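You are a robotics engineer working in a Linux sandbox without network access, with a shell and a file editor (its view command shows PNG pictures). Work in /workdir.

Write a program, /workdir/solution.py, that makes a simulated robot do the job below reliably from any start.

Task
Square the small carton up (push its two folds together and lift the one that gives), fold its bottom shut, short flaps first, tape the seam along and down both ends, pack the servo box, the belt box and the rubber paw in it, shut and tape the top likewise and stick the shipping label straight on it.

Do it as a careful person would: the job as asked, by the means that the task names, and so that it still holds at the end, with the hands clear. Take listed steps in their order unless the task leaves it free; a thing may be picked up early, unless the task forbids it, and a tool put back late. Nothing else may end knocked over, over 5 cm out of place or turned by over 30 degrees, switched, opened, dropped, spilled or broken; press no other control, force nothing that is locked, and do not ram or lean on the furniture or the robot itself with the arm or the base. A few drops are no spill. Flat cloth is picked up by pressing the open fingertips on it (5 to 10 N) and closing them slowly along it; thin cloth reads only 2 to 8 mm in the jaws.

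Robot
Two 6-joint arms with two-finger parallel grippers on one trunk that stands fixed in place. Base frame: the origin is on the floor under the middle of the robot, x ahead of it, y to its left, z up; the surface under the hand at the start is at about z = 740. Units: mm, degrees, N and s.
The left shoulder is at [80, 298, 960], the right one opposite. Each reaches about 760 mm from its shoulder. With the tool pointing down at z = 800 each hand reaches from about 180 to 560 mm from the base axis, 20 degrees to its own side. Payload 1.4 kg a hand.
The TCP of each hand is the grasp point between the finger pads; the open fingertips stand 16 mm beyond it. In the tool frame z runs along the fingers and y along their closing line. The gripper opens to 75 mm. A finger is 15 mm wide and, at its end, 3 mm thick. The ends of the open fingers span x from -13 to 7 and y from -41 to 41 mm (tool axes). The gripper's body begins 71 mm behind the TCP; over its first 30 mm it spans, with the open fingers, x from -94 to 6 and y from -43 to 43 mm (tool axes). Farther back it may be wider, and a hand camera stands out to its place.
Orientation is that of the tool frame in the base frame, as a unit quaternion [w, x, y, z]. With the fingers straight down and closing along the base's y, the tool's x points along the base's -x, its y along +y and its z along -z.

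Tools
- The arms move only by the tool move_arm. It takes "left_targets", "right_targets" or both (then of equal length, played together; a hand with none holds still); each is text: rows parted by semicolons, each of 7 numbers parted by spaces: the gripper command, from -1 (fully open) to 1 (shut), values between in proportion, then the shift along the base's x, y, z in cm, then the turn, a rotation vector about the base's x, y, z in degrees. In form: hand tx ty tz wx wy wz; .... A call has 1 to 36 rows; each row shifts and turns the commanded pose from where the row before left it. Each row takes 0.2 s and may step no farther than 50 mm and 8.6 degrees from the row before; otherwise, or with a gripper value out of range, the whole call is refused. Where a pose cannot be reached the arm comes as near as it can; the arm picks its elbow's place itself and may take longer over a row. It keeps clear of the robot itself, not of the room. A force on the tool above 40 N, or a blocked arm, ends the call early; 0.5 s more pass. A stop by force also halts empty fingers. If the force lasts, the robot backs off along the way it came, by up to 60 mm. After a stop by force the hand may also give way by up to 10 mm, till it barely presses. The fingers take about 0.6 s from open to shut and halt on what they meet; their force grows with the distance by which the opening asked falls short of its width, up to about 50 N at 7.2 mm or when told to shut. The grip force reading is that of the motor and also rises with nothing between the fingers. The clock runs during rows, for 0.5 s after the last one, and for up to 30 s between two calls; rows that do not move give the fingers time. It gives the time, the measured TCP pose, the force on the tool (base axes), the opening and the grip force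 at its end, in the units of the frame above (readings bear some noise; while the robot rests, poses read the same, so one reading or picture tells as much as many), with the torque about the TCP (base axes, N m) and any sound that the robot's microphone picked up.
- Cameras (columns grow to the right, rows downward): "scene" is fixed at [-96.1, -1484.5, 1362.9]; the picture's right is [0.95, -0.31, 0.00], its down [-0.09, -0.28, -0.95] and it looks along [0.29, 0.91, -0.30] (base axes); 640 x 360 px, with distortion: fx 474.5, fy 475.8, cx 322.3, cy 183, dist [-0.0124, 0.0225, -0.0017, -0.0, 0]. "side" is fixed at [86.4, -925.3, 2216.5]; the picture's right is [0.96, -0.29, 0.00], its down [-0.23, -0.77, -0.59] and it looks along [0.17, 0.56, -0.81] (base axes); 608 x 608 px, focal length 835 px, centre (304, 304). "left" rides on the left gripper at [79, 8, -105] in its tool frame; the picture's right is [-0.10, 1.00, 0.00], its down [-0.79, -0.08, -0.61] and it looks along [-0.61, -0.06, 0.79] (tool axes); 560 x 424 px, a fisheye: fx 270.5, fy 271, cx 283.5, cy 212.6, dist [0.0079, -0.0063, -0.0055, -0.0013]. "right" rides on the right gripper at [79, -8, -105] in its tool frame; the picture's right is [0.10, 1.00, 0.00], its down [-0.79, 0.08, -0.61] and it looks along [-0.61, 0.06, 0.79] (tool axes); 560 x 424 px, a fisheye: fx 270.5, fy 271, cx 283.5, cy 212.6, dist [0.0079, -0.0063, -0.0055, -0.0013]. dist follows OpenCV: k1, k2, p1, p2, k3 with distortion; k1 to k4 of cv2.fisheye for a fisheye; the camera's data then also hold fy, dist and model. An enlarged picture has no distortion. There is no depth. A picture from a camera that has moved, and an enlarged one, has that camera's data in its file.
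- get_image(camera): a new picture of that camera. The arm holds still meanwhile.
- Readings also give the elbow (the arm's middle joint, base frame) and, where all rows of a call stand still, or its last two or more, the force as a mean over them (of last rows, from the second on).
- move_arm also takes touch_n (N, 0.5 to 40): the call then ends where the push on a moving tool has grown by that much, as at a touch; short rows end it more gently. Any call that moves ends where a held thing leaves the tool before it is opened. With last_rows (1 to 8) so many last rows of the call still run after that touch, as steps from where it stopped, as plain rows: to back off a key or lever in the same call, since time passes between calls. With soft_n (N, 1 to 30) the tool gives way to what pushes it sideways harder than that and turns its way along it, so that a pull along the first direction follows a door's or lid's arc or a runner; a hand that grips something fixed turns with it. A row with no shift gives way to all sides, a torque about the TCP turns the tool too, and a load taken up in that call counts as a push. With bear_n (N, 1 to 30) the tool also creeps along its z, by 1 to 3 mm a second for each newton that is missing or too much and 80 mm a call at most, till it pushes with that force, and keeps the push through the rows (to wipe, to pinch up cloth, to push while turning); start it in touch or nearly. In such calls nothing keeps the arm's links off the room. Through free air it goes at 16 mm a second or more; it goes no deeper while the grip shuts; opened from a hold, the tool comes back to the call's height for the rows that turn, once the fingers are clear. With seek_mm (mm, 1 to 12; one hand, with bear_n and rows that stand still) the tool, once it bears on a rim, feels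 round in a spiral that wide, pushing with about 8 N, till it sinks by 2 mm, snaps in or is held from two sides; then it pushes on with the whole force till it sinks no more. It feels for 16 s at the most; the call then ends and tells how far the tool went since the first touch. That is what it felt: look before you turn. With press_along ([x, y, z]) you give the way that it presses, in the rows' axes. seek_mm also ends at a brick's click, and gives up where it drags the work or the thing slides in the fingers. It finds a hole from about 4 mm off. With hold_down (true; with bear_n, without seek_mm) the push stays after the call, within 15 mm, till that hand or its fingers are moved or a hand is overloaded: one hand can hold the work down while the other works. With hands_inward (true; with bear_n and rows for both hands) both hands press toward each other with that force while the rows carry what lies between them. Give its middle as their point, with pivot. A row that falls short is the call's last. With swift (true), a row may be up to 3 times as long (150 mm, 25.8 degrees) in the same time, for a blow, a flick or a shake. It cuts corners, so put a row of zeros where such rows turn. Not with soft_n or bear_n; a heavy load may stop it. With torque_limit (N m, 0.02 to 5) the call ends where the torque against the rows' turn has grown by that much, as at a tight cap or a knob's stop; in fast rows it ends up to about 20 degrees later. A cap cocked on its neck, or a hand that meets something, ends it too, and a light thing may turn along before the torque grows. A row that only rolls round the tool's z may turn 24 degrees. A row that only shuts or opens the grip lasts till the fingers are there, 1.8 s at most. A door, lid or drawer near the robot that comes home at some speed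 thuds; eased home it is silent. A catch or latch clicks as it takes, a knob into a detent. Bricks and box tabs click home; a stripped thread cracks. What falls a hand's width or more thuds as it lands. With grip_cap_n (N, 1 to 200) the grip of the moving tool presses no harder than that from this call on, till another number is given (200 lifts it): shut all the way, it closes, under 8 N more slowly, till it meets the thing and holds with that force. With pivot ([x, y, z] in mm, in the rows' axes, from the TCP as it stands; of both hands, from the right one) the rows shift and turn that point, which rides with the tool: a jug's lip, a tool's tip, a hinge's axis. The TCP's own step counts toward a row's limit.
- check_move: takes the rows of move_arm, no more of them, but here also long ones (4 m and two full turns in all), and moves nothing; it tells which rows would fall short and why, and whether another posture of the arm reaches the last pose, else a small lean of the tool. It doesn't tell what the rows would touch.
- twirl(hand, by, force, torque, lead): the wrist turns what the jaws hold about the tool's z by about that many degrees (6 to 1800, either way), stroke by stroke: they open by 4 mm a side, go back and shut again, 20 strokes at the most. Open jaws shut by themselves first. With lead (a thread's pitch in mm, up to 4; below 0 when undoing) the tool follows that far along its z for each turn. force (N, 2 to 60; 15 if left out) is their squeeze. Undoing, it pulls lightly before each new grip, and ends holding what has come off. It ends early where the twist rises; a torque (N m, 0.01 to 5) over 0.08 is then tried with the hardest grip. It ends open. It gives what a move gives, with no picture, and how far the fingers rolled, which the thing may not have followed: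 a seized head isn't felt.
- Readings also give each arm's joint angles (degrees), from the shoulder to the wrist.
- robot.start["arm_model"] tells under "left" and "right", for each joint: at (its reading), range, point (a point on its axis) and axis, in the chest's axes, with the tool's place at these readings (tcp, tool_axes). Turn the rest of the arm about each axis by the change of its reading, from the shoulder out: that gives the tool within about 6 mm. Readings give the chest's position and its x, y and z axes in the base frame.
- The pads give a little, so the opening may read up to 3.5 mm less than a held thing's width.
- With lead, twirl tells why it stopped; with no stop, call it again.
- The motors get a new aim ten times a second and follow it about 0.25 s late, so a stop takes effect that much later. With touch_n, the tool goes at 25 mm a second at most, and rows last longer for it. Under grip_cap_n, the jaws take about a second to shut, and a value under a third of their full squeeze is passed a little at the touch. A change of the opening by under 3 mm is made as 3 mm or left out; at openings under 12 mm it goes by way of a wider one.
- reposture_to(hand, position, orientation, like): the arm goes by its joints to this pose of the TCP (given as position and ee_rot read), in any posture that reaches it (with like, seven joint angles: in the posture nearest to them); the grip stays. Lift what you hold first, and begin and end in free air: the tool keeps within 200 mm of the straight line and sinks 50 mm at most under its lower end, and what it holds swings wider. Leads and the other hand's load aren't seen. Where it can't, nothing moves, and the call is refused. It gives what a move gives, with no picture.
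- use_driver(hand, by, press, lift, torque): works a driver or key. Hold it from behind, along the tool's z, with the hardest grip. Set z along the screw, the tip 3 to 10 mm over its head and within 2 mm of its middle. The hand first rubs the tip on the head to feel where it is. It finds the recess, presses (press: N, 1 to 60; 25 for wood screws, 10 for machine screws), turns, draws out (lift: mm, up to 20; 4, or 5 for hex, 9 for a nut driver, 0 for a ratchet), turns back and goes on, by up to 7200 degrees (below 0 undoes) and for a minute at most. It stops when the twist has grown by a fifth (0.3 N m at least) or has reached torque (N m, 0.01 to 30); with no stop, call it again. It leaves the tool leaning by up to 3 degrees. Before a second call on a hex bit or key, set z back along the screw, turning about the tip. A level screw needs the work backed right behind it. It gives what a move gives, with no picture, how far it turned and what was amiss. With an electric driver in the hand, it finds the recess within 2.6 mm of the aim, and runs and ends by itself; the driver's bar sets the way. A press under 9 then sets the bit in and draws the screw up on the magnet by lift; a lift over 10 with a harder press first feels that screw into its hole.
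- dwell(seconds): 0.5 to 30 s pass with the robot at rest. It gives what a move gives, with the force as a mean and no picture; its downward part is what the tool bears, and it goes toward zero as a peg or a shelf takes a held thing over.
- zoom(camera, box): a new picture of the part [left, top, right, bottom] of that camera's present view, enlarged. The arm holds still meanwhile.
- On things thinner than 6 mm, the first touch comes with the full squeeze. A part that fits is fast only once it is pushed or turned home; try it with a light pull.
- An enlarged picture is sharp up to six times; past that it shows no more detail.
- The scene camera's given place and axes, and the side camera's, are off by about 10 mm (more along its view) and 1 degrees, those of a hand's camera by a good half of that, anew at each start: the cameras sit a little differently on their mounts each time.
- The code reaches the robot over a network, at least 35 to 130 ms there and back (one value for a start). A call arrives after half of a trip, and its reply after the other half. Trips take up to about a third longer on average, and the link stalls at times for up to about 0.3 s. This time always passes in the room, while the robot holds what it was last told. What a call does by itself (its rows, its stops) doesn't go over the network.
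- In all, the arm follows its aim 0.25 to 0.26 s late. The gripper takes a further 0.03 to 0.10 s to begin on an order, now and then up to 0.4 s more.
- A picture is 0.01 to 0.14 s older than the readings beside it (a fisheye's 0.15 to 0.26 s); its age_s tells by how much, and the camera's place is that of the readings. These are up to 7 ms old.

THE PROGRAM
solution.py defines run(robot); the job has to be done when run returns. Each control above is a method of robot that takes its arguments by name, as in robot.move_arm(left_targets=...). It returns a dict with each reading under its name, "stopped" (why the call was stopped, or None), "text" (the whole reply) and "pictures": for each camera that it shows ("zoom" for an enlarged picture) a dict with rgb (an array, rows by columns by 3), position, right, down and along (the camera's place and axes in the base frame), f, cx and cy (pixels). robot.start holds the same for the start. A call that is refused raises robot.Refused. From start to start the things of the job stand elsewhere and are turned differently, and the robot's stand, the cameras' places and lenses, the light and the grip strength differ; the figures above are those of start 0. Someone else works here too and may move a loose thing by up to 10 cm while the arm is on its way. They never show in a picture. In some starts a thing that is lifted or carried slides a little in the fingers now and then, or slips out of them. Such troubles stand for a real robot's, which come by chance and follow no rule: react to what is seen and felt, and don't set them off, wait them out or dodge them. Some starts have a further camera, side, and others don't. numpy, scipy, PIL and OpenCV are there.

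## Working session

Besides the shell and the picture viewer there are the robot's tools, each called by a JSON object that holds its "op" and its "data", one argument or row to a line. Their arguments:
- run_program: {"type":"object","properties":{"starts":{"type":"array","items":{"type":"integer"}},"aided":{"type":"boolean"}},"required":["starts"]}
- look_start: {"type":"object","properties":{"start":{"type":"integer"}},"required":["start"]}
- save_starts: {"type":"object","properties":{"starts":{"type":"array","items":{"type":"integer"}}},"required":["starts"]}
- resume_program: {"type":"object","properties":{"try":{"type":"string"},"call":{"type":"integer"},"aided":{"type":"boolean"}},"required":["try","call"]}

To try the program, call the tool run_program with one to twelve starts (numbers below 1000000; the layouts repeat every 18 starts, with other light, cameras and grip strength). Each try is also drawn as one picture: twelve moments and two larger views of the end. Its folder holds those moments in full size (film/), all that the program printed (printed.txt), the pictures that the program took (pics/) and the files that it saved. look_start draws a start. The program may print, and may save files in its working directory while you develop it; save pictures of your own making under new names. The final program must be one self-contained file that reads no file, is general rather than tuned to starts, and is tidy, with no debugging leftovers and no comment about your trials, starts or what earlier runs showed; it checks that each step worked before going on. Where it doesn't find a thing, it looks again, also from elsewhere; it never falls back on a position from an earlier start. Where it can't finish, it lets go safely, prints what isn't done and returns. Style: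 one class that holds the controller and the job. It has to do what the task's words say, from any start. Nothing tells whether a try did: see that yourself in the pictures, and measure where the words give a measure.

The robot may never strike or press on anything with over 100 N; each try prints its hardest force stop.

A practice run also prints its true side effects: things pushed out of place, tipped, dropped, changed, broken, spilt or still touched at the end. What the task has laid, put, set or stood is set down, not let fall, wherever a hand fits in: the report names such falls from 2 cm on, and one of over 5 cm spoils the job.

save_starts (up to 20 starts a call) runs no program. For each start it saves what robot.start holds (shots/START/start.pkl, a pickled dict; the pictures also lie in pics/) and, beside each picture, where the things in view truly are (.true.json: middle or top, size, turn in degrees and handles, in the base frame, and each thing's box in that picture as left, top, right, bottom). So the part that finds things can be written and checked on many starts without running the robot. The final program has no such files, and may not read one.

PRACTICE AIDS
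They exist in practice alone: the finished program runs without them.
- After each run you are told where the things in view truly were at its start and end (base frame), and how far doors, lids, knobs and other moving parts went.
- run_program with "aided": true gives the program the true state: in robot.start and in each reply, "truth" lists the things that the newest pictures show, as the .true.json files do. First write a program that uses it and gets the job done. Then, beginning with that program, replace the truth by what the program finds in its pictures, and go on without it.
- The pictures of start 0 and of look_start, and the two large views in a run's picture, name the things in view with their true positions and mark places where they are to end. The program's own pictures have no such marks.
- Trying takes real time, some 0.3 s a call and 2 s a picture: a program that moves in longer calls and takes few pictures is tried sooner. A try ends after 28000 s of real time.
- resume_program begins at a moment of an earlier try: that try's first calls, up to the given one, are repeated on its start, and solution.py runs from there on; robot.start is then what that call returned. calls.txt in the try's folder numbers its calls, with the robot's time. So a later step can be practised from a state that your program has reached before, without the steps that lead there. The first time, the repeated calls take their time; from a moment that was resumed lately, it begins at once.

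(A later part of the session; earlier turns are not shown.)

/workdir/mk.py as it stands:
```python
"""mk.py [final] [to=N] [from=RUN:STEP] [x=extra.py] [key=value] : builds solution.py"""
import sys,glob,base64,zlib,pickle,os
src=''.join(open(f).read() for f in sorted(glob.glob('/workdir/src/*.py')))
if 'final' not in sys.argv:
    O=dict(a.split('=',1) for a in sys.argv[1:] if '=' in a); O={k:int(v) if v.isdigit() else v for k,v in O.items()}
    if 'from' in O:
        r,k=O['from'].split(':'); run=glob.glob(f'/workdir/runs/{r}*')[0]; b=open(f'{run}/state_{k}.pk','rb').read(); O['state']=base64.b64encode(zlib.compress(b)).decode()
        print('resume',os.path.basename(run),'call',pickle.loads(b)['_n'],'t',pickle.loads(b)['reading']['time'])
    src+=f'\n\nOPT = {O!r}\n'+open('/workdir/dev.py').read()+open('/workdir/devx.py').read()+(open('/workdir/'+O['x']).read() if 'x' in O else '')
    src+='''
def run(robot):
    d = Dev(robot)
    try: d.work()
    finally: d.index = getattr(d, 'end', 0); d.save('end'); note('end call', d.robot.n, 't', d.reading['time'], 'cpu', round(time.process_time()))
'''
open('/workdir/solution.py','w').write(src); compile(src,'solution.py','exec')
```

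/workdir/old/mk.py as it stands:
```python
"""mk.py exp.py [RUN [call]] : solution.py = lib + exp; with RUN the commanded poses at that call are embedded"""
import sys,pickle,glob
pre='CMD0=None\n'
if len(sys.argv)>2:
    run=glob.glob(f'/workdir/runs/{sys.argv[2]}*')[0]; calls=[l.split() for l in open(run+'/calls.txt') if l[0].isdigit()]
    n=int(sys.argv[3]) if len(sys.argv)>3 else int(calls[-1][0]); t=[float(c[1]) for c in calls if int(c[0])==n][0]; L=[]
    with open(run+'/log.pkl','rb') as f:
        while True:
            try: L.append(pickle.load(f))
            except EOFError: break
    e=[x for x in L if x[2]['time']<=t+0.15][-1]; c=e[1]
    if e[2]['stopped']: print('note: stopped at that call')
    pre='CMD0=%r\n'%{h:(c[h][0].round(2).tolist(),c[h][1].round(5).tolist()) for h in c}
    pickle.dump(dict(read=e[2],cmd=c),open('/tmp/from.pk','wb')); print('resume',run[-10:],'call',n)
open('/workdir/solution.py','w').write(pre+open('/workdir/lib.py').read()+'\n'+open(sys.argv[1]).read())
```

```bash
cd /workdir && ls && cat x10.py && cp old/final_104.py solution.py && grep -n "def " src/f_job.py | head -100
```

```text
c.py
dev.py
devx.py
dry.py
dryx.py
e.py
e1.py
e2.py
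e3.py
e4.py
e5.py
e6.py
e7.py
e8.py
e9.py
g1.py
g2.py
g3.py
g4.py
g5.py
g6.py
geo.py
lib.py
m.sh
m99.py
mk.py
mont.py
n.sh
off.py
old
pics
runs
s.py
shots
solution.py
src
start0
stub.py
sub.py
sub_a.py
t1.py
t10.py
t11.py
t12.py
t13.py
t14.py
t15.py
t16.py
t17.py
t18.py
t19.py
t2.py
t20.py
t21.py
t22.py
t23.py
t24.py
t25.py
t26.py
t27.py
t28.py
t29.py
t3.py
t30.py
t31.py
t32.py
t33.py
t34.py
t4.py
t40.py
t41.py
t42.py
t43.py
t44.py
t45.py
t46.py
t47.py
t48.py
t49.py
t5.py
t50.py
t51.py
t52.py
t53.py
t54.py
t55.py
t56.py
t57.py
t58.py
t59.py
t6.py
t60.py
t61.py
t62.py
t63.py
t7.py
t8.py
t9.py
top.py
tp.py
txt.py
v
x1.py
x10.py
x2.py
x3.py
x4.py
x5.py
x6.py
x7.py
x8.py
x9.py
_Dev8 = Dev
class Dev(_Dev8):
    def snap(s, tag):
        r = [s.robot.get_image(camera=c) for c in ('left', 'scene')]; T = s.robot.truth
        g = lambda k: vec(*T[k]['centre'])
        a, b = g('left wall'), g('right wall'); ex = unit(b - a); ez = unit((g('front bottom flap') + g('back bottom flap')) / 2 - (a + b) / 2); ez = unit(ez - ex * (ez @ ex))
        F = Pose((a + b) / 2, stack(ex, np.cross(ez, ex), ez))
        tips = [local(F, at(s.pose(h), *s.tips[h])) for h in HANDS]
        foot = [round(at(F, x, 78, -124)[2] - 740) for x in (-110, 110)]
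        note(s.robot.n, tag, 'foot', foot, 'mid z', F.p[2], 'tip', round(atand(norm(ez[:2]), ez[2])), 'roll', round(atand(ex[2], norm(ex[:2])), 1), 'pads', *[fmt(t) + ' |' for t in tips])
    def drive(s, *a, **k):
        m = super().drive(*a, **k)
        if getattr(s, 'watch', 0) and sys._getframe(1).f_code.co_name == 'clasp':
            s.tips = {h: k[h].tip for h in HANDS}; s.count += 1
            if 3 <= s.count <= s.watch: s.snap(f'  stage {s.count}')
        return m
    def tip_over(self, force, creep, ups):
        """Tip the carton on to a long wall, sliding it back on its edge to make room."""
        self.turn_to(self.bench, WORK_YAW - 6, 6)
        frame, height = square_frame(self.carton), top_of(self.carton)
        slides = grid(np.arange(-20, 51, 10), np.arange(-200, -129, 10), 0)
        far_end = grid(np.linspace(-115, 115, 7), (130 + height, 155 + height), 0)
        room = on_map(self.free_room, at(frame, *np.moveaxis(slides[:, None] + far_end, -1, 0))).min(-1)
        off_table = np.maximum(15 - on_map(self.edge_room, at(frame, *(slides + (-60, 77, 0)).T)), 0)
        too_near = np.maximum(240 - at(frame, *(slides + (-113, 8, 0)).T)[:, 0], 0)
        slide = slides[np.argmin(np.maximum(20 - room, 0) + off_table + 3 * too_near + norm(slides + 150 * Y) / 8)]
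        x, y, _ = at(frame, *slide + (77 + middle_height(self.carton)) * Y)
        self.clasp([np.r_[at(frame, *vec(0, 77, up) + share * slide + spin(X, -angle) @ vec(0, -134, height - 17)), yaw_of(frame)]
                    for angle, share, up in zip((0,10,15,21,30,42,55,70,82,90),(0,0,.5,1,1,1,1,1,1,1),ups)],
                   42, Carton(x, y, yaw_of(frame), 180 - self.carton.wall, np.zeros(4), True, True), force, creep)

    def work(s):
        s.reading = s.robot.dwell(seconds=0.5)
        for hand in HANDS:
            s.order[hand] = order = s.read_pose(hand); x, y, z, w = Rotation.from_matrix(order.R).as_quat().tolist()
            s.reading = s.robot.reposture_to(hand=hand, position=order.p.tolist(), orientation=[w, x, y, z], like=s.reading[f'{hand}_joint angles'])
        s.carton = s.last_seen = Carton(*s.bench, WORK_YAW - 6, 88, np.full(4, 90.0), False, False, True); s.opening = {h: SHUT for h in HANDS}; s.see_carton()
        for t in eval(OPT['trials']):
            if s.carton.lying: break
            s.turn_to(s.bench, WORK_YAW - 6, 6); note('TRIAL', t); s.watch, s.count = 12, 0; s.attempt(lambda: s.tip_over(*t)); s.watch = 0; s.see_tipped(); note('lying', s.carton.lying)
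4:    def survey(self):
18:    def take_stock(self, views, points):
40:    def sheet_room(self, places):
44:    def sheet_cost(self, places):
51:    def sheet_way(self):
62:    def parking_place(self):
77:    def withdraw(self, *hands, back=35, up=45):
84:    def release(self, hand):
91:    def let_go(self):
101:    def attempt(self, action):
111:    def insist(self, done, act, look=None, tries=3):
125:    def gun_aim(self, held, pose, point=GUN_CENTRE, force=ZERO, borne=1.0, gives=ZERO):
131:    def gun_at(self, held, place, height, borne=1.0):
135:    def take_gun(self, held, way_back):
150:    def lay_gun(self, held, place):
158:    def bring_gun_back(self, held, via):
165:    def push_gun(self, start, direction, press):
177:    def turn_gun_over(self):
179:        def aim(x, z, lean, tilt):
193:    def shift_gun(self, place):
205:        def course():
208:        def reach(held):
212:        def clears_leaflet(held):
228:    def move_gun(self, place, within):
231:    def park_gun(self):
235:    def return_gun(self):
240:    def drag_sheet(self):
246:        def aim(hand, place, height):
250:        def dragging(hand):
263:    def sheet_misfit(self):
267:    def lay_out(self):
271:    def open_sheet(self, ledge_height):
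278:        def lift(x, z, force=ZERO):
281:        def swing(first, last, push):
287:        def expect(wall):
311:    def square_up(self):
313:        def once():
324:    def clasp(self, course, swing, outcome, force=5, creep=0):
329:        def aims(x, y, z, yaw, gap=0, squeeze=0, low=0):
352:    def shift_carton(self, start, goal):
359:    def swing_tube(self):
365:    def carry(self, lean, course):
371:        def aim(x, y, yaw, roll, lift, back=0, lean=lean):
389:    def stand_up(self):
391:        def roll():
397:    def turn_to(self, place, yaw, within):
399:        def turn():
406:        def is_there():
410:    def tip_over(self, force):
426:    def lay_down(self):
433:    def flap_aims(self, flaps, angles, radii=56, pushes=0, sinks=2, ups=0):
451:    def bend(self, flaps, angles, radii, pushes, sinks=2):
458:    def leave_flaps(self, flaps, angles, radii, rest):
468:    def spread(self):
478:    def fold(self, flaps, which):
484:        def pair(folding, backing):
498:    def overfold(self):
509:    def fold_pair(self, flaps):
513:    def fold_short_flaps(self):
519:    def fold_long_flaps(self):
525:    def press_shut(self):
537:    def holding_aim(self, height, force=0):
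542:    def hold_flap(self):
549:    def run_tape(self, held):
556:        def aim(x, z, lean, press=0, facing=0, drag=0):
561:        def roll(*where, step=5, gain=0.5, **how):
565:        def stick(*where, **how):
610:    def tape(self):
611:        def once():
627:    def item_aim(self, frame, grip, height):
632:    def berth_of(self, thing):
643:    def berth_way(self, berth):
649:    def choose_grip(self, thing):
655:        def rated(turn, lean, tilt):
668:    def take_item(self, thing):
687:    def set_down(self, aims):
698:    def is_packed(self, thing):
701:    def pack(self, thing):
702:        def put_in():
708:        def look():
715:    def pack_all(self):
724:    def label_aim(self, frame, x, z, pitch=30):
727:    def label_place(self):
731:    def choose_slant(self, frame):
741:    def take_label(self):
758:    def lay_label(self):
763:        def finger(x, y, z, force=0):
786:    def stick_label(self):
787:        def is_on():
790:        def stick():
795:        def look():
809:    def steps(self):
810:        def shut(end):
823:    def work(self):
827:            def again():
838:def run(robot):
```

```bash
cd /workdir && sed -n 98,124p src/f_job.py; sed -n 322,432p src/f_job.py; sed -n 805,845p src/f_job.py; grep -n "def see_tipped" -A32 src/e_see.py; grep -n "def search_carton" -A32 src/e_see.py;  grep -n "def see_carton" -A36 src/e_see.py
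```

```text
                except (RuntimeError, self.robot.Refused) as trouble:
                    print(f'while letting go: {trouble}')

    def attempt(self, action):
        """Tell whether an action goes through. If it does not, free the hands."""
        try:
            action()
        except (RuntimeError, self.robot.Refused) as trouble:
            print(f'Trouble: {trouble}.')
            self.let_go()
            return False
        return True

    def insist(self, done, act, look=None, tries=3):
        """Act and look again until the work is done."""
        for _ in range(tries):
            if done():
                return
            self.attempt(act)
            if self.held:
                raise RuntimeError('a hand cannot lay down what it holds')
            (look or self.see_carton)()
        if not done():
            raise RuntimeError(f'{tries} tries did not do it')

    # ------------------------------------------------------------------------------------------------ the tape gun

    # ----------------------------------------------------------------------------------------- handling the carton

    def clasp(self, course, swing, outcome, force=5, creep=0):
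        """Squeeze the carton's end walls between one pad of each hand, and take that line through rows of x, y, z and yaw.

        The left pad, which rises as it takes up the force, starts lower by `creep`.
        """
        def aims(x, y, z, yaw, gap=0, squeeze=0, low=0):
            frame, result = Pose(vec(x, y, z), spin(Z, yaw)), {}
            for hand in HANDS:
                inward = way(frame, -SIDE[hand], 0, 0)
                R = frame.R @ spin(X, 10 if hand == 'left' else swing) @ axes(mix(-Z, -SIDE[hand] * X, 32), -Y)
                result[hand] = Aim(frame.p - (LENGTH / 2 + CARD + gap) * inward - (hand == 'left') * low * Z, R,
                                   TIP - OPEN / 2 * np.sign(R[:, 1] @ inward) * Y, squeeze * (inward + 0.14 * Z),
                                   gives=inward * bool(squeeze))
            return result
        box = carton_box(self.carton)
        above = vec(0, 0, max(55, box.p[2] + box.half[2] + 15 - course[0][2]), 0)
        self.opening = {hand: OPEN for hand in HANDS}
        self.travel(**aims(*course[0] + above, 20))
        self.drive(gain=0.7, **aims(*course[0], 15, 0, creep))
        self.drive(**aims(*course[0], 6, 0, creep))
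        self.drive(5, **aims(*course[0], 0, force, creep))
        self.carton = outcome
        for row in course[1:]:
            self.drive(**aims(*row, 0, force))
        self.lag = {hand: lag / 3 for hand, lag in self.lag.items()}
        self.drive(gain=0.7, **aims(*course[-1], 16))
        self.drive(20, gain=0, **aims(*course[-1] + above, 25))

    def shift_carton(self, start, goal):
        """Clasp the carton along the line at x, y, z and yaw, and carry it just clear of the table to x, y and yaw."""
        change = np.insert(goal, 2, start[2]) - start
        self.clasp([start + share * change + (0, 0, lift, 0)
                    for share, lift in ((0, 0), (0, 9), (0.35, 9), (0.7, 9), (1, 9), (1, 0))],
                   30, Carton(*goal, *self.carton[3:]))

    def swing_tube(self):
        """Turn the lying tube on the bench, so that the right hand has room to reach into it."""
        carton = self.carton
        line = at(carton_frame(carton), (WIDTH / 2 - 17) * cosd(carton.wall), 0, WIDTH * sind(carton.wall) - 10)
        self.shift_carton(np.r_[line, carton.yaw], np.r_[self.bench + (-5, 5), -48])

    def carry(self, lean, course):
        """Pinch the short flap at +x and take the carton through rows of x, y, yaw, roll and lift, to stand at the last."""
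        carton, shear = self.carton, spin(Z, self.carton.wall - 90)
        reach = 74 if carton.lying else 62
        point = (LENGTH + CARD) / 2 * X + shear @ vec(-reach * sind(carton.flaps[1]), -22, HINGES[1] + reach)

        def aim(x, y, yaw, roll, lift, back=0, lean=lean):
            height = middle_height(carton) * cosd(roll) + (WIDTH / 2 + CARD) * sind(roll)
            body = Pose(vec(x, y, TABLE + height + lift), spin(Z, yaw) @ spin(X, roll))
            return Aim(at(body, *point), body.R @ shear @ axes(mix(-Z, -Y, lean), -Y), back * Z)
        start = (*carton[:3], 90 * carton.lying)
        self.opening['right'] = 40
        self.travel(right=aim(*start, 70 * carton.lying, 55))
        self.settle(turn_gain=0.7, right=aim(*start, 0, 45))
        self.settle(3, 12, right=aim(*start, 0))
        pinched = 1.2 < self.grip('right', SHUT) < 6
        if pinched:
            start = course[-1][:4]
            self.carton = Carton(*start[:3], *carton[3:5], False, carton.shut)
            self.drive(gain=0, right=[aim(*row) for row in course])
            self.drive(5, gain=0, right=aim(*start, 1))
        self.grip('right', 30)
        self.drive(15, gain=0, right=aim(*start, 1, 55, min(lean, 5) if pinched else lean))

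    def stand_up(self):
        """Roll the lying carton up, so that the end to be worked on is on top."""
        def roll():
            start, goal = vec(*self.carton[:3]), np.r_[self.bench - (8, 12), PACK_YAW if self.carton.shut else -150]
            self.carry(32, [(*start + share * (goal - start), angle, lift)
                            for share, angle, lift in ((0.06, 75, 10), (0.45, 45, 22), (0.75, 20, 22), (1, 0, 16))])
        self.insist(lambda: not self.carton.lying, lambda: self.swing_tube() if self.carton.yaw < -60 else roll(), tries=5)

    def turn_to(self, place, yaw, within):
        """Bring the standing carton to a place and a heading: by a short flap while that stands up, else clasped."""
        def turn():
            start, goal = vec(*self.carton[:3]), np.r_[place, yaw - (self.carton.wall - 90) / 2]
            if self.carton.flaps[1] < 20:
                self.carry(-15, [(*start + share * (goal - start), 0, 10) for share in (0, 0.25, 0.5, 0.75, 1)])
            else:
                self.shift_carton(np.insert(start, 2, TABLE + top_of(self.carton) - 22), goal)

        def is_there():
            return norm(place - self.carton[:2]) < 3.5 * within and abs(yaw - yaw_of(square_frame(self.carton))) < within
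        self.insist(is_there, turn)

    def tip_over(self, force):
        """Tip the carton on to a long wall, sliding it back on its edge to make room."""
        self.turn_to(self.bench, WORK_YAW - 6, 6)
        frame, height = square_frame(self.carton), top_of(self.carton)
        slides = grid(np.arange(-20, 51, 10), np.arange(-200, -129, 10), 0)
        far_end = grid(np.linspace(-115, 115, 7), (130 + height, 155 + height), 0)
        room = on_map(self.free_room, at(frame, *np.moveaxis(slides[:, None] + far_end, -1, 0))).min(-1)
        off_table = np.maximum(15 - on_map(self.edge_room, at(frame, *(slides + (-60, 77, 0)).T)), 0)
        too_near = np.maximum(240 - at(frame, *(slides + (-113, 8, 0)).T)[:, 0], 0)
        slide = slides[np.argmin(np.maximum(20 - room, 0) + off_table + 3 * too_near + norm(slides + 150 * Y) / 8)]
        x, y, _ = at(frame, *slide + (77 + middle_height(self.carton)) * Y)
        self.clasp([np.r_[at(frame, *vec(0, 77, up) + share * slide + spin(X, -angle) @ vec(0, -134, height - 17)), yaw_of(frame)]
                    for angle, share, up in ((0, 0, 0), (10, 0, 0), (15, 0.5, 0), (21, 1, 0), (30, 1, -3), (42, 1, -3),
                                             (55, 1, -3), (70, 1, -3), (82, 1, 0), (90, 1, 0))],
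                   42, Carton(x, y, yaw_of(frame), 180 - self.carton.wall, np.zeros(4), True, True), force, 6)

    def lay_down(self):
        """Tip the carton over, with a firmer clasp each time that it has slipped out."""
        forces = iter((5, 6, 7))
        self.insist(lambda: self.carton.lying, lambda: self.tip_over(next(forces)), self.see_tipped)

    # ----------------------------------------------------------------------------------------------------- folding

            raise RuntimeError(f'it sticks {abs(skew):.0f} degrees askew')

    # ----------------------------------------------------------------------------------------------------- the job

    def steps(self):
        def shut(end):
            return [(f'turn the carton to shut its {end}', lambda: self.turn_to(self.bench, WORK_YAW, 6)),
                    (f'fold the short flaps of the {end}', self.fold_short_flaps),
                    (f'fold the long flaps of the {end}', self.fold_long_flaps),
                    (f'tape the {end}', self.tape)]
        return [('survey the table', self.survey), ('lay the tape gun ready', self.park_gun),
                ('lay the flat carton out', self.lay_out), ('square the carton up', self.square_up),
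                ('stand it on its top', self.stand_up), *shut('bottom'),
                ('tip the carton over', self.lay_down),
                ('stand it on its bottom', self.stand_up), ('turn it for packing', lambda: self.turn_to(self.dock, PACK_YAW, 5)),
                ('pack the servo box, the belt box and the rubber paw', self.pack_all), *shut('top'),
                ('stick the label on', self.stick_label), ('put the tape gun back', self.return_gun)]

    def work(self):
        """Take the steps in their order. A step that fails is tried once more, after a fresh look."""
        steps = self.steps()
        for number, (_, step) in enumerate(steps):
            def again():
                if number:
                    self.see_gun()
                    self.see_carton()
                step()
            if not self.attempt(step) and (self.held or not self.attempt(again)):
                print(f'Not done: {"; ".join(name for name, _ in steps[number:])}.')
                return
        print('The carton is packed, taped and labelled.')


def run(robot):
    Packer(robot).work()
164:    def see_tipped(self):
165-        """Look at the carton that was to be tipped over. If it still stands, the tape along its top gives it away."""
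166-        standing, views = self.last_seen, self.see_carton()
167-        if self.carton.lying:
168-            standing = self.fit_parts(views, self.search_carton(views, self.colours(views, looks_brown), standing, 60))[0]
169-            if seam_is_taped(views, standing):
170-                self.carton = self.last_seen = standing
171-
172-    def spot(self, view, thing, near, within):
173-        """Note where a view shows a thing that lies near a point and at its height, and tell whether it does."""
174-        length, width, height = thing.size
175-        best, base = 1.2, near[2]
176-        for size in [thing.size] + [(length, height, width)] * (thing.corners is block_corners and height > 0):
177-            fits = blobs_like(view, thing, size, base, view.tint - self.wood[view.hand])
178-            quality = np.maximum(1 - fits[:, 3] / 3.5, 0) * (norm(fits[:, :2] - near[:2]) < within)
179-            votes = ((cdist(fits[:, :2], fits[:, :2]) < 8) @ quality + quality) * (1 if size == thing.size else 0.7)
180-            if votes.max() > best:
181-                best, (x, y, yaw, _) = votes.max(), fits[votes.argmax()]
182-                self.sights[thing.name] = Sight(vec(x, y, base), spin(Z, yaw), size)
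183-        return best > 1.2
184-
185-    def see_thing(self, thing, base, places):
186-        """Look for a thing where it should be, and then at the given places."""
187-        known = [self.sights[thing.name].p] if thing.name in self.sights else []
188-        for number, place in enumerate(2 * known + [vec(x, y, base) for x, y in places]):
189-            if self.spot(self.look('left', place, 150 + 70 * (number % 2), 80, 350), thing, place, 200):
190-                return
191-        raise RuntimeError(f'the {thing.name} is not to be seen')
192-
193-    def see_label(self):
194-        self.see_thing(LABEL, FEEDER, [(560, 240), (600, 320), (540, 160)])
195-
196-    def label_on_feeder(self, near):
104:    def search_carton(self, views, brown, carton, reach):
105-        """The carton at the best of several likely places, about `reach` around a guess."""
106-        shape, guess, spread = carton_shape(carton), carton_numbers(carton), leeway(carton) * (np.arange(8) < 4)
107-        edges, colour = edge_score(views, blurred_edges(views, 4), shape, guess)[0], colour_score(views, brown, shape, guess)
108-        tries = guess + self.random.normal(size=(reach // 4, 500, 8)) * spread * np.r_[np.full(3, reach / 12), np.full(5, 1.8)]
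109-        scores = np.concatenate([edges(batch) * np.maximum(colour(batch), 0) ** 2 for batch in tries])
110-        seeds = distinct(np.concatenate(tries)[np.argsort(-scores)[:200]], (20, 20, 9, 9))
111-        fits = [self.fine_fit(views, shape, seed, spread) for seed in seeds[:2 + reach // 12]]
112-        return Carton(*max(fits, key=lambda fit: fit[1])[0][:4], *carton[4:])
113-
114-    def fit_carton(self, views, search=True):
115-        """Fit the carton to views: as expected, around that, far around, and as last seen. Returns the score."""
116-        brown = self.colours(views, looks_brown)
117-        for view, image in zip(views, brown):
118-            view.edges = {0: np.array(edge_maps(view)) * cv2.dilate(np.float32(image > 0), np.ones((7, 7)))}
119-        found, score = self.fit_parts(views, self.carton)
120-        for guess, reach, enough in ((self.carton, 20, 0.33), (self.carton, 60, 0.25), (self.last_seen or self.carton, 60, 0.23)):
121-            if search and score < enough:
122-                other = self.search_carton(views, brown, guess, reach)
123-                if norm((carton_numbers(other) - carton_numbers(found))[:4]) > 5:
124-                    other, other_score = self.fit_parts(views, other)
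125-                    found, score = (other, other_score) if other_score > (1 + reach / 500) * score else (found, score)
126-        if score > SURE:
127-            self.carton = self.last_seen = found
128-        return score
129-
130-    def see_carton(self):
131-        """Look at the carton from two sides with the free hands, and from others if that leaves doubt. Returns the views."""
132-        box = carton_box(self.carton)
133-        target = at(box, 0, 0, 0.4 * box.half[2])
134-        for swing, distance in ((0, 380), (30, 420), (-25, 440), (10, 400)):
135-            if self.busy['left']:
136-                views = [self.look('right', target, bearing + swing / 2, 52, distance) for bearing in (-140, -88)]
130:    def see_carton(self):
131-        """Look at the carton from two sides with the free hands, and from others if that leaves doubt. Returns the views."""
132-        box = carton_box(self.carton)
133-        target = at(box, 0, 0, 0.4 * box.half[2])
134-        for swing, distance in ((0, 380), (30, 420), (-25, 440), (10, 400)):
135-            if self.busy['left']:
136-                views = [self.look('right', target, bearing + swing / 2, 52, distance) for bearing in (-140, -88)]
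137-            else:
138-                for hand in HANDS:
139-                    self.face(hand, target, SIDE[hand] * (swing - 132), 55, distance)
140-                views = [self.picture(hand) for hand in HANDS]
141-            if self.fit_carton(views) > SURE:
142-                return views
143-        raise RuntimeError('the carton is not to be seen')
144-
145-    def see_tape(self):
146-        """Look whether tape runs along the seam of the shut carton and down both of its end walls."""
147-        self.carton = self.carton._replace(flaps=np.full(4, 90.0), taped=True)
148-        views = self.see_carton()
149-        if not (self.carton.taped and seam_is_taped(views, self.carton)):
150-            self.carton = self.carton._replace(taped=False)
151-            self.fit_carton(views)
152-        self.sealed = self.carton.taped and self.see_tab('left', (180, 205)) and self.see_tab('right', (-50, -35))
153-
154-    def see_tab(self, hand, bearings):
155-        """Tell whether the tape runs down the end wall on a hand's side."""
156-        frame, runs = square_frame(self.carton), SIDE[hand] * (LENGTH / 2 + CARD + vec(22, 34))
157-        wall = at(frame, SIDE[hand] * LENGTH / 2, 0, top_of(self.carton) - 20)
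158-        for bearing in bearings:
159-            view = self.look(hand, wall, yaw_of(frame) + bearing, 40, 260)
160-            if any(tape_shown(view, carton, runs).all() for carton in (self.carton, self.fit_parts([view], self.carton)[0])):
161-                return True
162-        return False
163-
164-    def see_tipped(self):
165-        """Look at the carton that was to be tipped over. If it still stands, the tape along its top gives it away."""
166-        standing, views = self.last_seen, self.see_carton()
```

```bash
cd /workdir && python3 mk.py from=105_start156:end x=x10.py "trials=[(5,6,(0,0,0,0,-3,-3,-3,-3,0,0)),(5,6,(0,0,0,-2,-7,-10,-9,-6,-3,-3))]" && ls runs | tail -5 && cat runs/105_start156/notes.txt | tail -20
```

```text
resume 105_start156 call 46 t 134.5
104_start163
104_start164
104_start165
105_start156
105_start162
== 0 survey the table call 0 t 0.0 cpu 1
bench [425. -70.] gun [ 517.1 -423.    -7.9    0. ] carton 498 -143 -89
42   gun True 516 -421 -5 0 ([520.0, -422.0, 769.0], -6.0, 0)
46   carton 0.29 guess 498 -143 -89 2 0 0 0 0 fit 493 -144 -90 2 0 0 0 0 true 504 -150 -90 2 0 -0 0 0 z 742 1.4s
end call 46 t 134.5 cpu 26
```

{"op": "resume_program", "data": {
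  "try": "104_start156",
  "call": 378,
  "aided": true
}}

```text
start 156: the program ran to its end; ended at 869 s after 48 calls; force stops 0; side effects: none; picture: runs/106_start156/film.png
truly, at the start (base frame, mm): servo box middle [426.0, 325.0, 764.0], turned -92.0 degrees; small carton inside top [462.0, -74.0, 818.0], turned -90.0 degrees; belt box middle [503.0, 267.0, 761.0], turned -97.0 degrees; rubber paw middle [419.0, 222.0, 764.0], turned 85.0 degrees; shipping label middle [645.0, 190.0, 815.0], turned -92.0 degrees; order board middle [459.0, 270.0, 744.0], turned -95.0 degrees; small carton left bottom flap middle [422.0, -39.0, 748.0], turned to 0.0 degrees (shut 90.0, open 0.0); small carton front bottom flap middle [418.0, -74.0, 742.0], turned to 0.0 degrees (shut 90.0, open 0.0); small carton back bottom flap middle [417.0, -224.0, 751.0], turned to 0.0 degrees (shut 90.0, open 0.0); small carton left wall middle [504.0, -39.0, 748.0], turned to 2.0 degrees (shut 90.0, open 0.0); small carton right bottom flap middle [421.0, -259.0, 744.0], turned to -0.0 degrees (shut 90.0, open 0.0); small carton back wall middle [504.0, -224.0, 751.0], turned to 178.0 degrees (shut 90.0, open 0.0); small carton left top flap middle [587.0, -39.0, 748.0], turned to 0.0 degrees (shut 90.0, open 0.0); label feeder middle [671.0, 189.0, 777.0], turned -92.0 degrees; small carton right wall middle [504.0, -259.0, 744.0], turned to 2.0 degrees (shut 90.0, open 0.0); small carton front top flap middle [590.0, -74.0, 742.0], turned to 0.0 degrees (shut 90.0, open 0.0)
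truly, at the end (base frame, mm): small carton middle [474.0, -31.0, 895.0], turned -47.0 degrees; servo box middle [426.0, 325.0, 764.0], turned -92.0 degrees; small carton inside top [504.0, -2.0, 819.0], turned -47.0 degrees; belt box middle [503.0, 267.0, 761.0], turned -97.0 degrees; rubber paw middle [419.0, 222.0, 764.0], turned 85.0 degrees; shipping label middle [645.0, 190.0, 815.0], turned -92.0 degrees; small carton front top flap middle [411.0, -90.0, 895.0], turned to 1.1 degrees (shut 90.0, open 0.0); small carton left wall middle [399.0, 48.0, 818.0], turned to 87.4 degrees (shut 90.0, open 0.0); small carton left top flap middle [338.0, -8.0, 818.0], turned to -1.4 degrees (shut 90.0, open 0.0); small carton left bottom flap middle [453.0, 48.0, 820.0], turned to 97.6 degrees (shut 90.0, open 0.0); small carton front bottom flap middle [508.0, 2.0, 857.0], turned to 90.4 degrees (shut 90.0, open 0.0); small carton right top flap middle [492.0, -170.0, 819.0], turned to 1.4 degrees (shut 90.0, open 0.0); small carton back bottom flap middle [513.0, -2.0, 780.0], turned to 90.3 degrees (shut 90.0, open 0.0); small carton right bottom flap middle [556.0, -59.0, 817.0], turned to 95.3 degrees (shut 90.0, open 0.0); small carton right wall middle [553.0, -114.0, 818.0], turned to 87.4 degrees (shut 90.0, open 0.0); small carton back wall middle [478.0, -35.0, 742.0], turned to 92.6 degrees (shut 90.0, open 0.0)
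truly, parts that move: small carton left bottom flap turns from 90 (shut) to 0 (open) degrees: 0 at the start, 0 to 169.6 on the way, 97.6 at the end; small carton front bottom flap turns from 90 (shut) to 0 (open) degrees: 0 at the start, -20.3 to 90.6 on the way, 90.4 at the end; small carton back bottom flap turns from 90 (shut) to 0 (open) degrees: 0 at the start, -13.1 to 90.5 on the way, 90.3 at the end; small carton left wall turns from 90 (shut) to 0 (open) degrees: 2 at the start, 2 to 135 on the way, 87.4 at the end; small carton right bottom flap turns from 90 (shut) to 0 (open) degrees: -0 at the start, -1.6 to 166.1 on the way, 95.3 at the end; small carton back wall turns from 90 (shut) to 0 (open) degrees: 178 at the start, 45 to 178 on the way, 92.6 at the end; small carton left top flap turns from 90 (shut) to 0 (open) degrees: 0 at the start, -1.8 to 0 on the way, -1.4 at the end; small carton right wall turns from 90 (shut) to 0 (open) degrees: 2 at the start, 2 to 135 on the way, 87.4 at the end
```

```bash
cd /workdir && cat runs/106_start156/notes.txt
```

```text
53   carton 0.26 guess 425 -70 -45 88 90 90 90 90 fit 421 -70 -46 90 90 90 90 90 true 433 -73 -44 87 99 96 90 90 z 864 1.8s
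TRIAL (5, 6, (0, 0, 0, 0, -3, -3, -3, -3, 0, 0))
61   stage 3 foot [0, 5] mid z 866.5 tip 1 roll 1.3 pads -123 -60 31 | 102 -68 28 |
64   stage 4 foot [-1, 16] mid z 880.5 tip 9 roll 4.3 pads -124 -61 31 | 101 -69 27 |
67   stage 5 foot [6, -1] mid z 882.5 tip 15 roll -1.8 pads -124 -60 30 | 102 -70 29 |
70   stage 6 foot [6, 0] mid z 886.0 tip 21 roll -1.5 pads -123 -60 30 | 104 -69 29 |
73   stage 7 foot [0, 4] mid z 887.0 tip 24 roll 1.0 pads -123 -60 31 | 103 -69 29 |
76   stage 8 foot [2, 4] mid z 889.0 tip 27 roll 0.5 pads -123 -61 30 | 101 -70 29 |
79   stage 9 foot [-2, -2] mid z 884.0 tip 35 roll 0.0 pads -124 -60 27 | 100 -70 27 |
82   stage 10 foot [-7, -7] mid z 871.0 tip 52 roll 0.0 pads -124 -59 23 | 99 -67 22 |
85   stage 11 foot [17, -2] mid z 829.0 tip 88 roll -5.1 pads -125 -54 21 | 100 -65 22 |
88   stage 12 foot [2, 2] mid z 819.0 tip 91 roll 0.0 pads -123 -55 19 | 99 -64 22 |
94   carton 0.27 guess 458 -35 -46 90 0 0 0 0 fit 466 -29 -46 92 -1 -2 -5 6 true 476 -34 -47 93 -1 1 1 1 z 895 1.7s
lying True
end call 94 t 868.6 cpu 8
```

```bash
cd /workdir && python3 mk.py from=105_start156:end x=x10.py "trials=[(5,6,(0,0,0,-2,-7,-10,-9,-6,-3,-3))]"
```

```text
resume 105_start156 call 46 t 134.5
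```

{"op": "resume_program", "data": {
  "try": "104_start156",
  "call": 378,
  "aided": true
}}

```text
start 156: the program ran to its end; ended at 875 s after 48 calls; force stops 0; side effects: none; picture: runs/107_start156/film.png
truly, at the start (base frame, mm): servo box middle [426.0, 325.0, 764.0], turned -92.0 degrees; small carton inside top [462.0, -74.0, 818.0], turned -90.0 degrees; belt box middle [503.0, 267.0, 761.0], turned -97.0 degrees; rubber paw middle [419.0, 222.0, 764.0], turned 85.0 degrees; shipping label middle [645.0, 190.0, 815.0], turned -92.0 degrees; order board middle [459.0, 270.0, 744.0], turned -95.0 degrees; small carton left bottom flap middle [422.0, -39.0, 748.0], turned to 0.0 degrees (shut 90.0, open 0.0); small carton front bottom flap middle [418.0, -74.0, 742.0], turned to 0.0 degrees (shut 90.0, open 0.0); small carton back bottom flap middle [417.0, -224.0, 751.0], turned to 0.0 degrees (shut 90.0, open 0.0); small carton left wall middle [504.0, -39.0, 748.0], turned to 2.0 degrees (shut 90.0, open 0.0); small carton right bottom flap middle [421.0, -259.0, 744.0], turned to -0.0 degrees (shut 90.0, open 0.0); small carton back wall middle [504.0, -224.0, 751.0], turned to 178.0 degrees (shut 90.0, open 0.0); small carton left top flap middle [587.0, -39.0, 748.0], turned to 0.0 degrees (shut 90.0, open 0.0); label feeder middle [671.0, 189.0, 777.0], turned -92.0 degrees; small carton right wall middle [504.0, -259.0, 744.0], turned to 2.0 degrees (shut 90.0, open 0.0); small carton front top flap middle [590.0, -74.0, 742.0], turned to 0.0 degrees (shut 90.0, open 0.0)
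truly, at the end (base frame, mm): small carton middle [478.0, -26.0, 895.0], turned -47.0 degrees; servo box middle [426.0, 325.0, 764.0], turned -92.0 degrees; belt box middle [503.0, 267.0, 761.0], turned -97.0 degrees; rubber paw middle [419.0, 222.0, 764.0], turned 85.0 degrees; shipping label middle [645.0, 190.0, 815.0], turned -92.0 degrees; small carton front top flap middle [415.0, -85.0, 895.0], turned to 1.1 degrees (shut 90.0, open 0.0); small carton left wall middle [403.0, 54.0, 818.0], turned to 87.4 degrees (shut 90.0, open 0.0); small carton left top flap middle [343.0, -2.0, 818.0], turned to -1.0 degrees (shut 90.0, open 0.0); small carton left bottom flap middle [458.0, 53.0, 820.0], turned to 97.6 degrees (shut 90.0, open 0.0); small carton front bottom flap middle [513.0, 7.0, 857.0], turned to 90.4 degrees (shut 90.0, open 0.0); small carton right top flap middle [496.0, -165.0, 819.0], turned to 1.4 degrees (shut 90.0, open 0.0); small carton back bottom flap middle [517.0, 3.0, 780.0], turned to 90.3 degrees (shut 90.0, open 0.0); small carton right bottom flap middle [560.0, -54.0, 817.0], turned to 95.3 degrees (shut 90.0, open 0.0); small carton right wall middle [556.0, -109.0, 818.0], turned to 87.4 degrees (shut 90.0, open 0.0); small carton back wall middle [482.0, -30.0, 742.0], turned to 92.6 degrees (shut 90.0, open 0.0); small carton back top flap middle [419.0, -89.0, 743.0], turned to 1.3 degrees (shut 90.0, open 0.0)
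truly, parts that move: small carton left bottom flap turns from 90 (shut) to 0 (open) degrees: 0 at the start, 0 to 98.8 on the way, 97.6 at the end; small carton front bottom flap turns from 90 (shut) to 0 (open) degrees: 0 at the start, 0 to 90.5 on the way, 90.4 at the end; small carton back bottom flap turns from 90 (shut) to 0 (open) degrees: 0 at the start, 0 to 90.4 on the way, 90.3 at the end; small carton left wall turns from 90 (shut) to 0 (open) degrees: 2 at the start, 2 to 87.5 on the way, 87.4 at the end; small carton right bottom flap turns from 90 (shut) to 0 (open) degrees: -0 at the start, -0 to 96.4 on the way, 95.3 at the end; small carton back wall turns from 90 (shut) to 0 (open) degrees: 178 at the start, 92.6 to 178 on the way, 92.6 at the end; small carton left top flap turns from 90 (shut) to 0 (open) degrees: 0 at the start, -1.6 to 0 on the way, -1 at the end; small carton right wall turns from 90 (shut) to 0 (open) degrees: 2 at the start, 2 to 87.4 on the way, 87.4 at the end
```

```bash
cd /workdir && cat runs/107_start156/notes.txt
```

```text
53   carton 0.23 guess 425 -70 -45 88 90 90 90 90 fit 420 -72 -44 89 90 90 90 90 true 433 -73 -44 87 99 96 90 90 z 864 7.7s
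TRIAL (5, 6, (0, 0, 0, -2, -7, -10, -9, -6, -3, -3))
61   stage 3 foot [1, 4] mid z 866.0 tip 1 roll 1.0 pads -124 -63 31 | 101 -68 29 |
64   stage 4 foot [0, 17] mid z 880.5 tip 8 roll 4.4 pads -123 -64 31 | 101 -69 28 |
67   stage 5 foot [6, 0] mid z 883.0 tip 15 roll -1.5 pads -124 -64 30 | 102 -68 27 |
70   stage 6 foot [1, 0] mid z 883.5 tip 20 roll -0.3 pads -123 -65 31 | 104 -68 28 |
73   stage 7 foot [-1, 7] mid z 886.0 tip 20 roll 2.1 pads -123 -65 33 | 103 -68 29 |
76   stage 8 foot [-1, 5] mid z 886.0 tip 22 roll 1.5 pads -124 -65 31 | 101 -68 27 |
79   stage 9 foot [-4, -4] mid z 882.0 tip 27 roll 0.0 pads -124 -64 31 | 100 -68 27 |
82   stage 10 foot [-8, -8] mid z 878.0 tip 39 roll 0.0 pads -124 -58 21 | 99 -63 22 |
85   stage 11 foot [-1, -2] mid z 831.5 tip 83 roll -0.3 pads -124 -54 7 | 99 -53 13 |
88   stage 12 foot [-1, -1] mid z 818.0 tip 89 roll 0.0 pads -124 -54 7 | 99 -54 13 |
94   carton 0.29 guess 456 -36 -44 91 0 0 0 0 fit 470 -23 -46 92 -2 -2 -6 6 true 480 -29 -47 93 -1 1 1 1 z 895 1.6s
lying True
end call 94 t 874.7 cpu 14
```

```bash
cd /workdir && python3 mk.py from=105_start156:end x=x10.py "trials=[(5,6,(0,0,0,2,6,8,7,4,2,0))]"
```

```text
resume 105_start156 call 46 t 134.5
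```

{"op": "resume_program", "data": {
  "try": "104_start156",
  "call": 378,
  "aided": true
}}

```text
start 156: the program ran to its end; ended at 868 s after 48 calls; force stops 0; side effects: none; picture: runs/108_start156/film.png
truly, at the start (base frame, mm): servo box middle [426.0, 325.0, 764.0], turned -92.0 degrees; small carton inside top [462.0, -74.0, 818.0], turned -90.0 degrees; belt box middle [503.0, 267.0, 761.0], turned -97.0 degrees; rubber paw middle [419.0, 222.0, 764.0], turned 85.0 degrees; shipping label middle [645.0, 190.0, 815.0], turned -92.0 degrees; order board middle [459.0, 270.0, 744.0], turned -95.0 degrees; small carton left bottom flap middle [422.0, -39.0, 748.0], turned to 0.0 degrees (shut 90.0, open 0.0); small carton front bottom flap middle [418.0, -74.0, 742.0], turned to 0.0 degrees (shut 90.0, open 0.0); small carton back bottom flap middle [417.0, -224.0, 751.0], turned to 0.0 degrees (shut 90.0, open 0.0); small carton left wall middle [504.0, -39.0, 748.0], turned to 2.0 degrees (shut 90.0, open 0.0); small carton right bottom flap middle [421.0, -259.0, 744.0], turned to -0.0 degrees (shut 90.0, open 0.0); small carton back wall middle [504.0, -224.0, 751.0], turned to 178.0 degrees (shut 90.0, open 0.0); small carton left top flap middle [587.0, -39.0, 748.0], turned to 0.0 degrees (shut 90.0, open 0.0); label feeder middle [671.0, 189.0, 777.0], turned -92.0 degrees; small carton right wall middle [504.0, -259.0, 744.0], turned to 2.0 degrees (shut 90.0, open 0.0); small carton front top flap middle [590.0, -74.0, 742.0], turned to 0.0 degrees (shut 90.0, open 0.0)
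truly, at the end (base frame, mm): small carton middle [473.0, -33.0, 895.0], turned -47.0 degrees; servo box middle [426.0, 325.0, 764.0], turned -92.0 degrees; belt box middle [503.0, 267.0, 761.0], turned -97.0 degrees; rubber paw middle [419.0, 222.0, 764.0], turned 85.0 degrees; shipping label middle [645.0, 190.0, 815.0], turned -92.0 degrees; small carton front top flap middle [410.0, -92.0, 895.0], turned to 1.1 degrees (shut 90.0, open 0.0); small carton left wall middle [399.0, 46.0, 818.0], turned to 87.4 degrees (shut 90.0, open 0.0); small carton left top flap middle [339.0, -10.0, 818.0], turned to 0.0 degrees (shut 90.0, open 0.0); small carton left bottom flap middle [454.0, 46.0, 820.0], turned to 97.6 degrees (shut 90.0, open 0.0); small carton front bottom flap middle [508.0, 0.0, 857.0], turned to 90.4 degrees (shut 90.0, open 0.0); small carton right top flap middle [492.0, -173.0, 819.0], turned to 0.2 degrees (shut 90.0, open 0.0); small carton back bottom flap middle [513.0, -5.0, 780.0], turned to 90.3 degrees (shut 90.0, open 0.0); small carton right bottom flap middle [556.0, -61.0, 817.0], turned to 95.3 degrees (shut 90.0, open 0.0); small carton right wall middle [552.0, -117.0, 818.0], turned to 87.4 degrees (shut 90.0, open 0.0); small carton back wall middle [478.0, -38.0, 742.0], turned to 92.6 degrees (shut 90.0, open 0.0); small carton back top flap middle [415.0, -97.0, 743.0], turned to 1.3 degrees (shut 90.0, open 0.0)
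truly, parts that move: small carton left bottom flap turns from 90 (shut) to 0 (open) degrees: 0 at the start, 0 to 98.8 on the way, 97.6 at the end; small carton front bottom flap turns from 90 (shut) to 0 (open) degrees: 0 at the start, 0 to 90.5 on the way, 90.4 at the end; small carton back bottom flap turns from 90 (shut) to 0 (open) degrees: 0 at the start, 0 to 90.4 on the way, 90.3 at the end; small carton left wall turns from 90 (shut) to 0 (open) degrees: 2 at the start, 2 to 87.5 on the way, 87.4 at the end; small carton right bottom flap turns from 90 (shut) to 0 (open) degrees: -0 at the start, -0 to 96.4 on the way, 95.3 at the end; small carton back wall turns from 90 (shut) to 0 (open) degrees: 178 at the start, 92.6 to 178 on the way, 92.6 at the end; small carton left top flap turns from 90 (shut) to 0 (open) degrees: 0 at the start, 0 to 0 on the way, 0 at the end; small carton right wall turns from 90 (shut) to 0 (open) degrees: 2 at the start, 2 to 87.4 on the way, 87.4 at the end
```

```bash
cd /workdir && cat runs/108_start156/notes.txt
```

```text
53   carton 0.27 guess 425 -70 -45 88 90 90 90 90 fit 422 -70 -46 90 90 90 90 90 true 433 -73 -44 87 99 96 90 90 z 864 1.7s
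TRIAL (5, 6, (0, 0, 0, 2, 6, 8, 7, 4, 2, 0))
61   stage 3 foot [0, 4] mid z 866.0 tip 1 roll 1.0 pads -124 -59 32 | 102 -68 27 |
64   stage 4 foot [0, 15] mid z 880.0 tip 8 roll 4.1 pads -124 -59 32 | 100 -69 28 |
67   stage 5 foot [6, 0] mid z 883.0 tip 15 roll -1.5 pads -123 -60 31 | 103 -69 27 |
70   stage 6 foot [5, 0] mid z 886.5 tip 22 roll -1.3 pads -123 -60 31 | 104 -69 29 |
73   stage 7 foot [9, 14] mid z 896.5 tip 25 roll 1.3 pads -123 -60 30 | 103 -68 28 |
76   stage 8 foot [12, 13] mid z 898.5 tip 27 roll 0.3 pads -124 -59 30 | 101 -69 28 |
79   stage 9 foot [3, 0] mid z 883.5 tip 46 roll -0.8 pads -124 -59 29 | 100 -70 28 |
82   stage 10 foot [0, -6] mid z 865.5 tip 61 roll -1.8 pads -125 -57 25 | 99 -70 27 |
85   stage 11 foot [15, 0] mid z 834.0 tip 86 roll -4.1 pads -124 -57 22 | 99 -66 26 |
88   stage 12 foot [4, 2] mid z 820.0 tip 91 roll -0.5 pads -124 -57 21 | 98 -65 25 |
94   carton 0.26 guess 458 -35 -46 90 0 0 0 0 fit 464 -32 -46 92 -1 -2 -5 3 true 475 -36 -47 93 0 0 1 1 z 895 1.9s
lying True
end call 94 t 868.2 cpu 9
```

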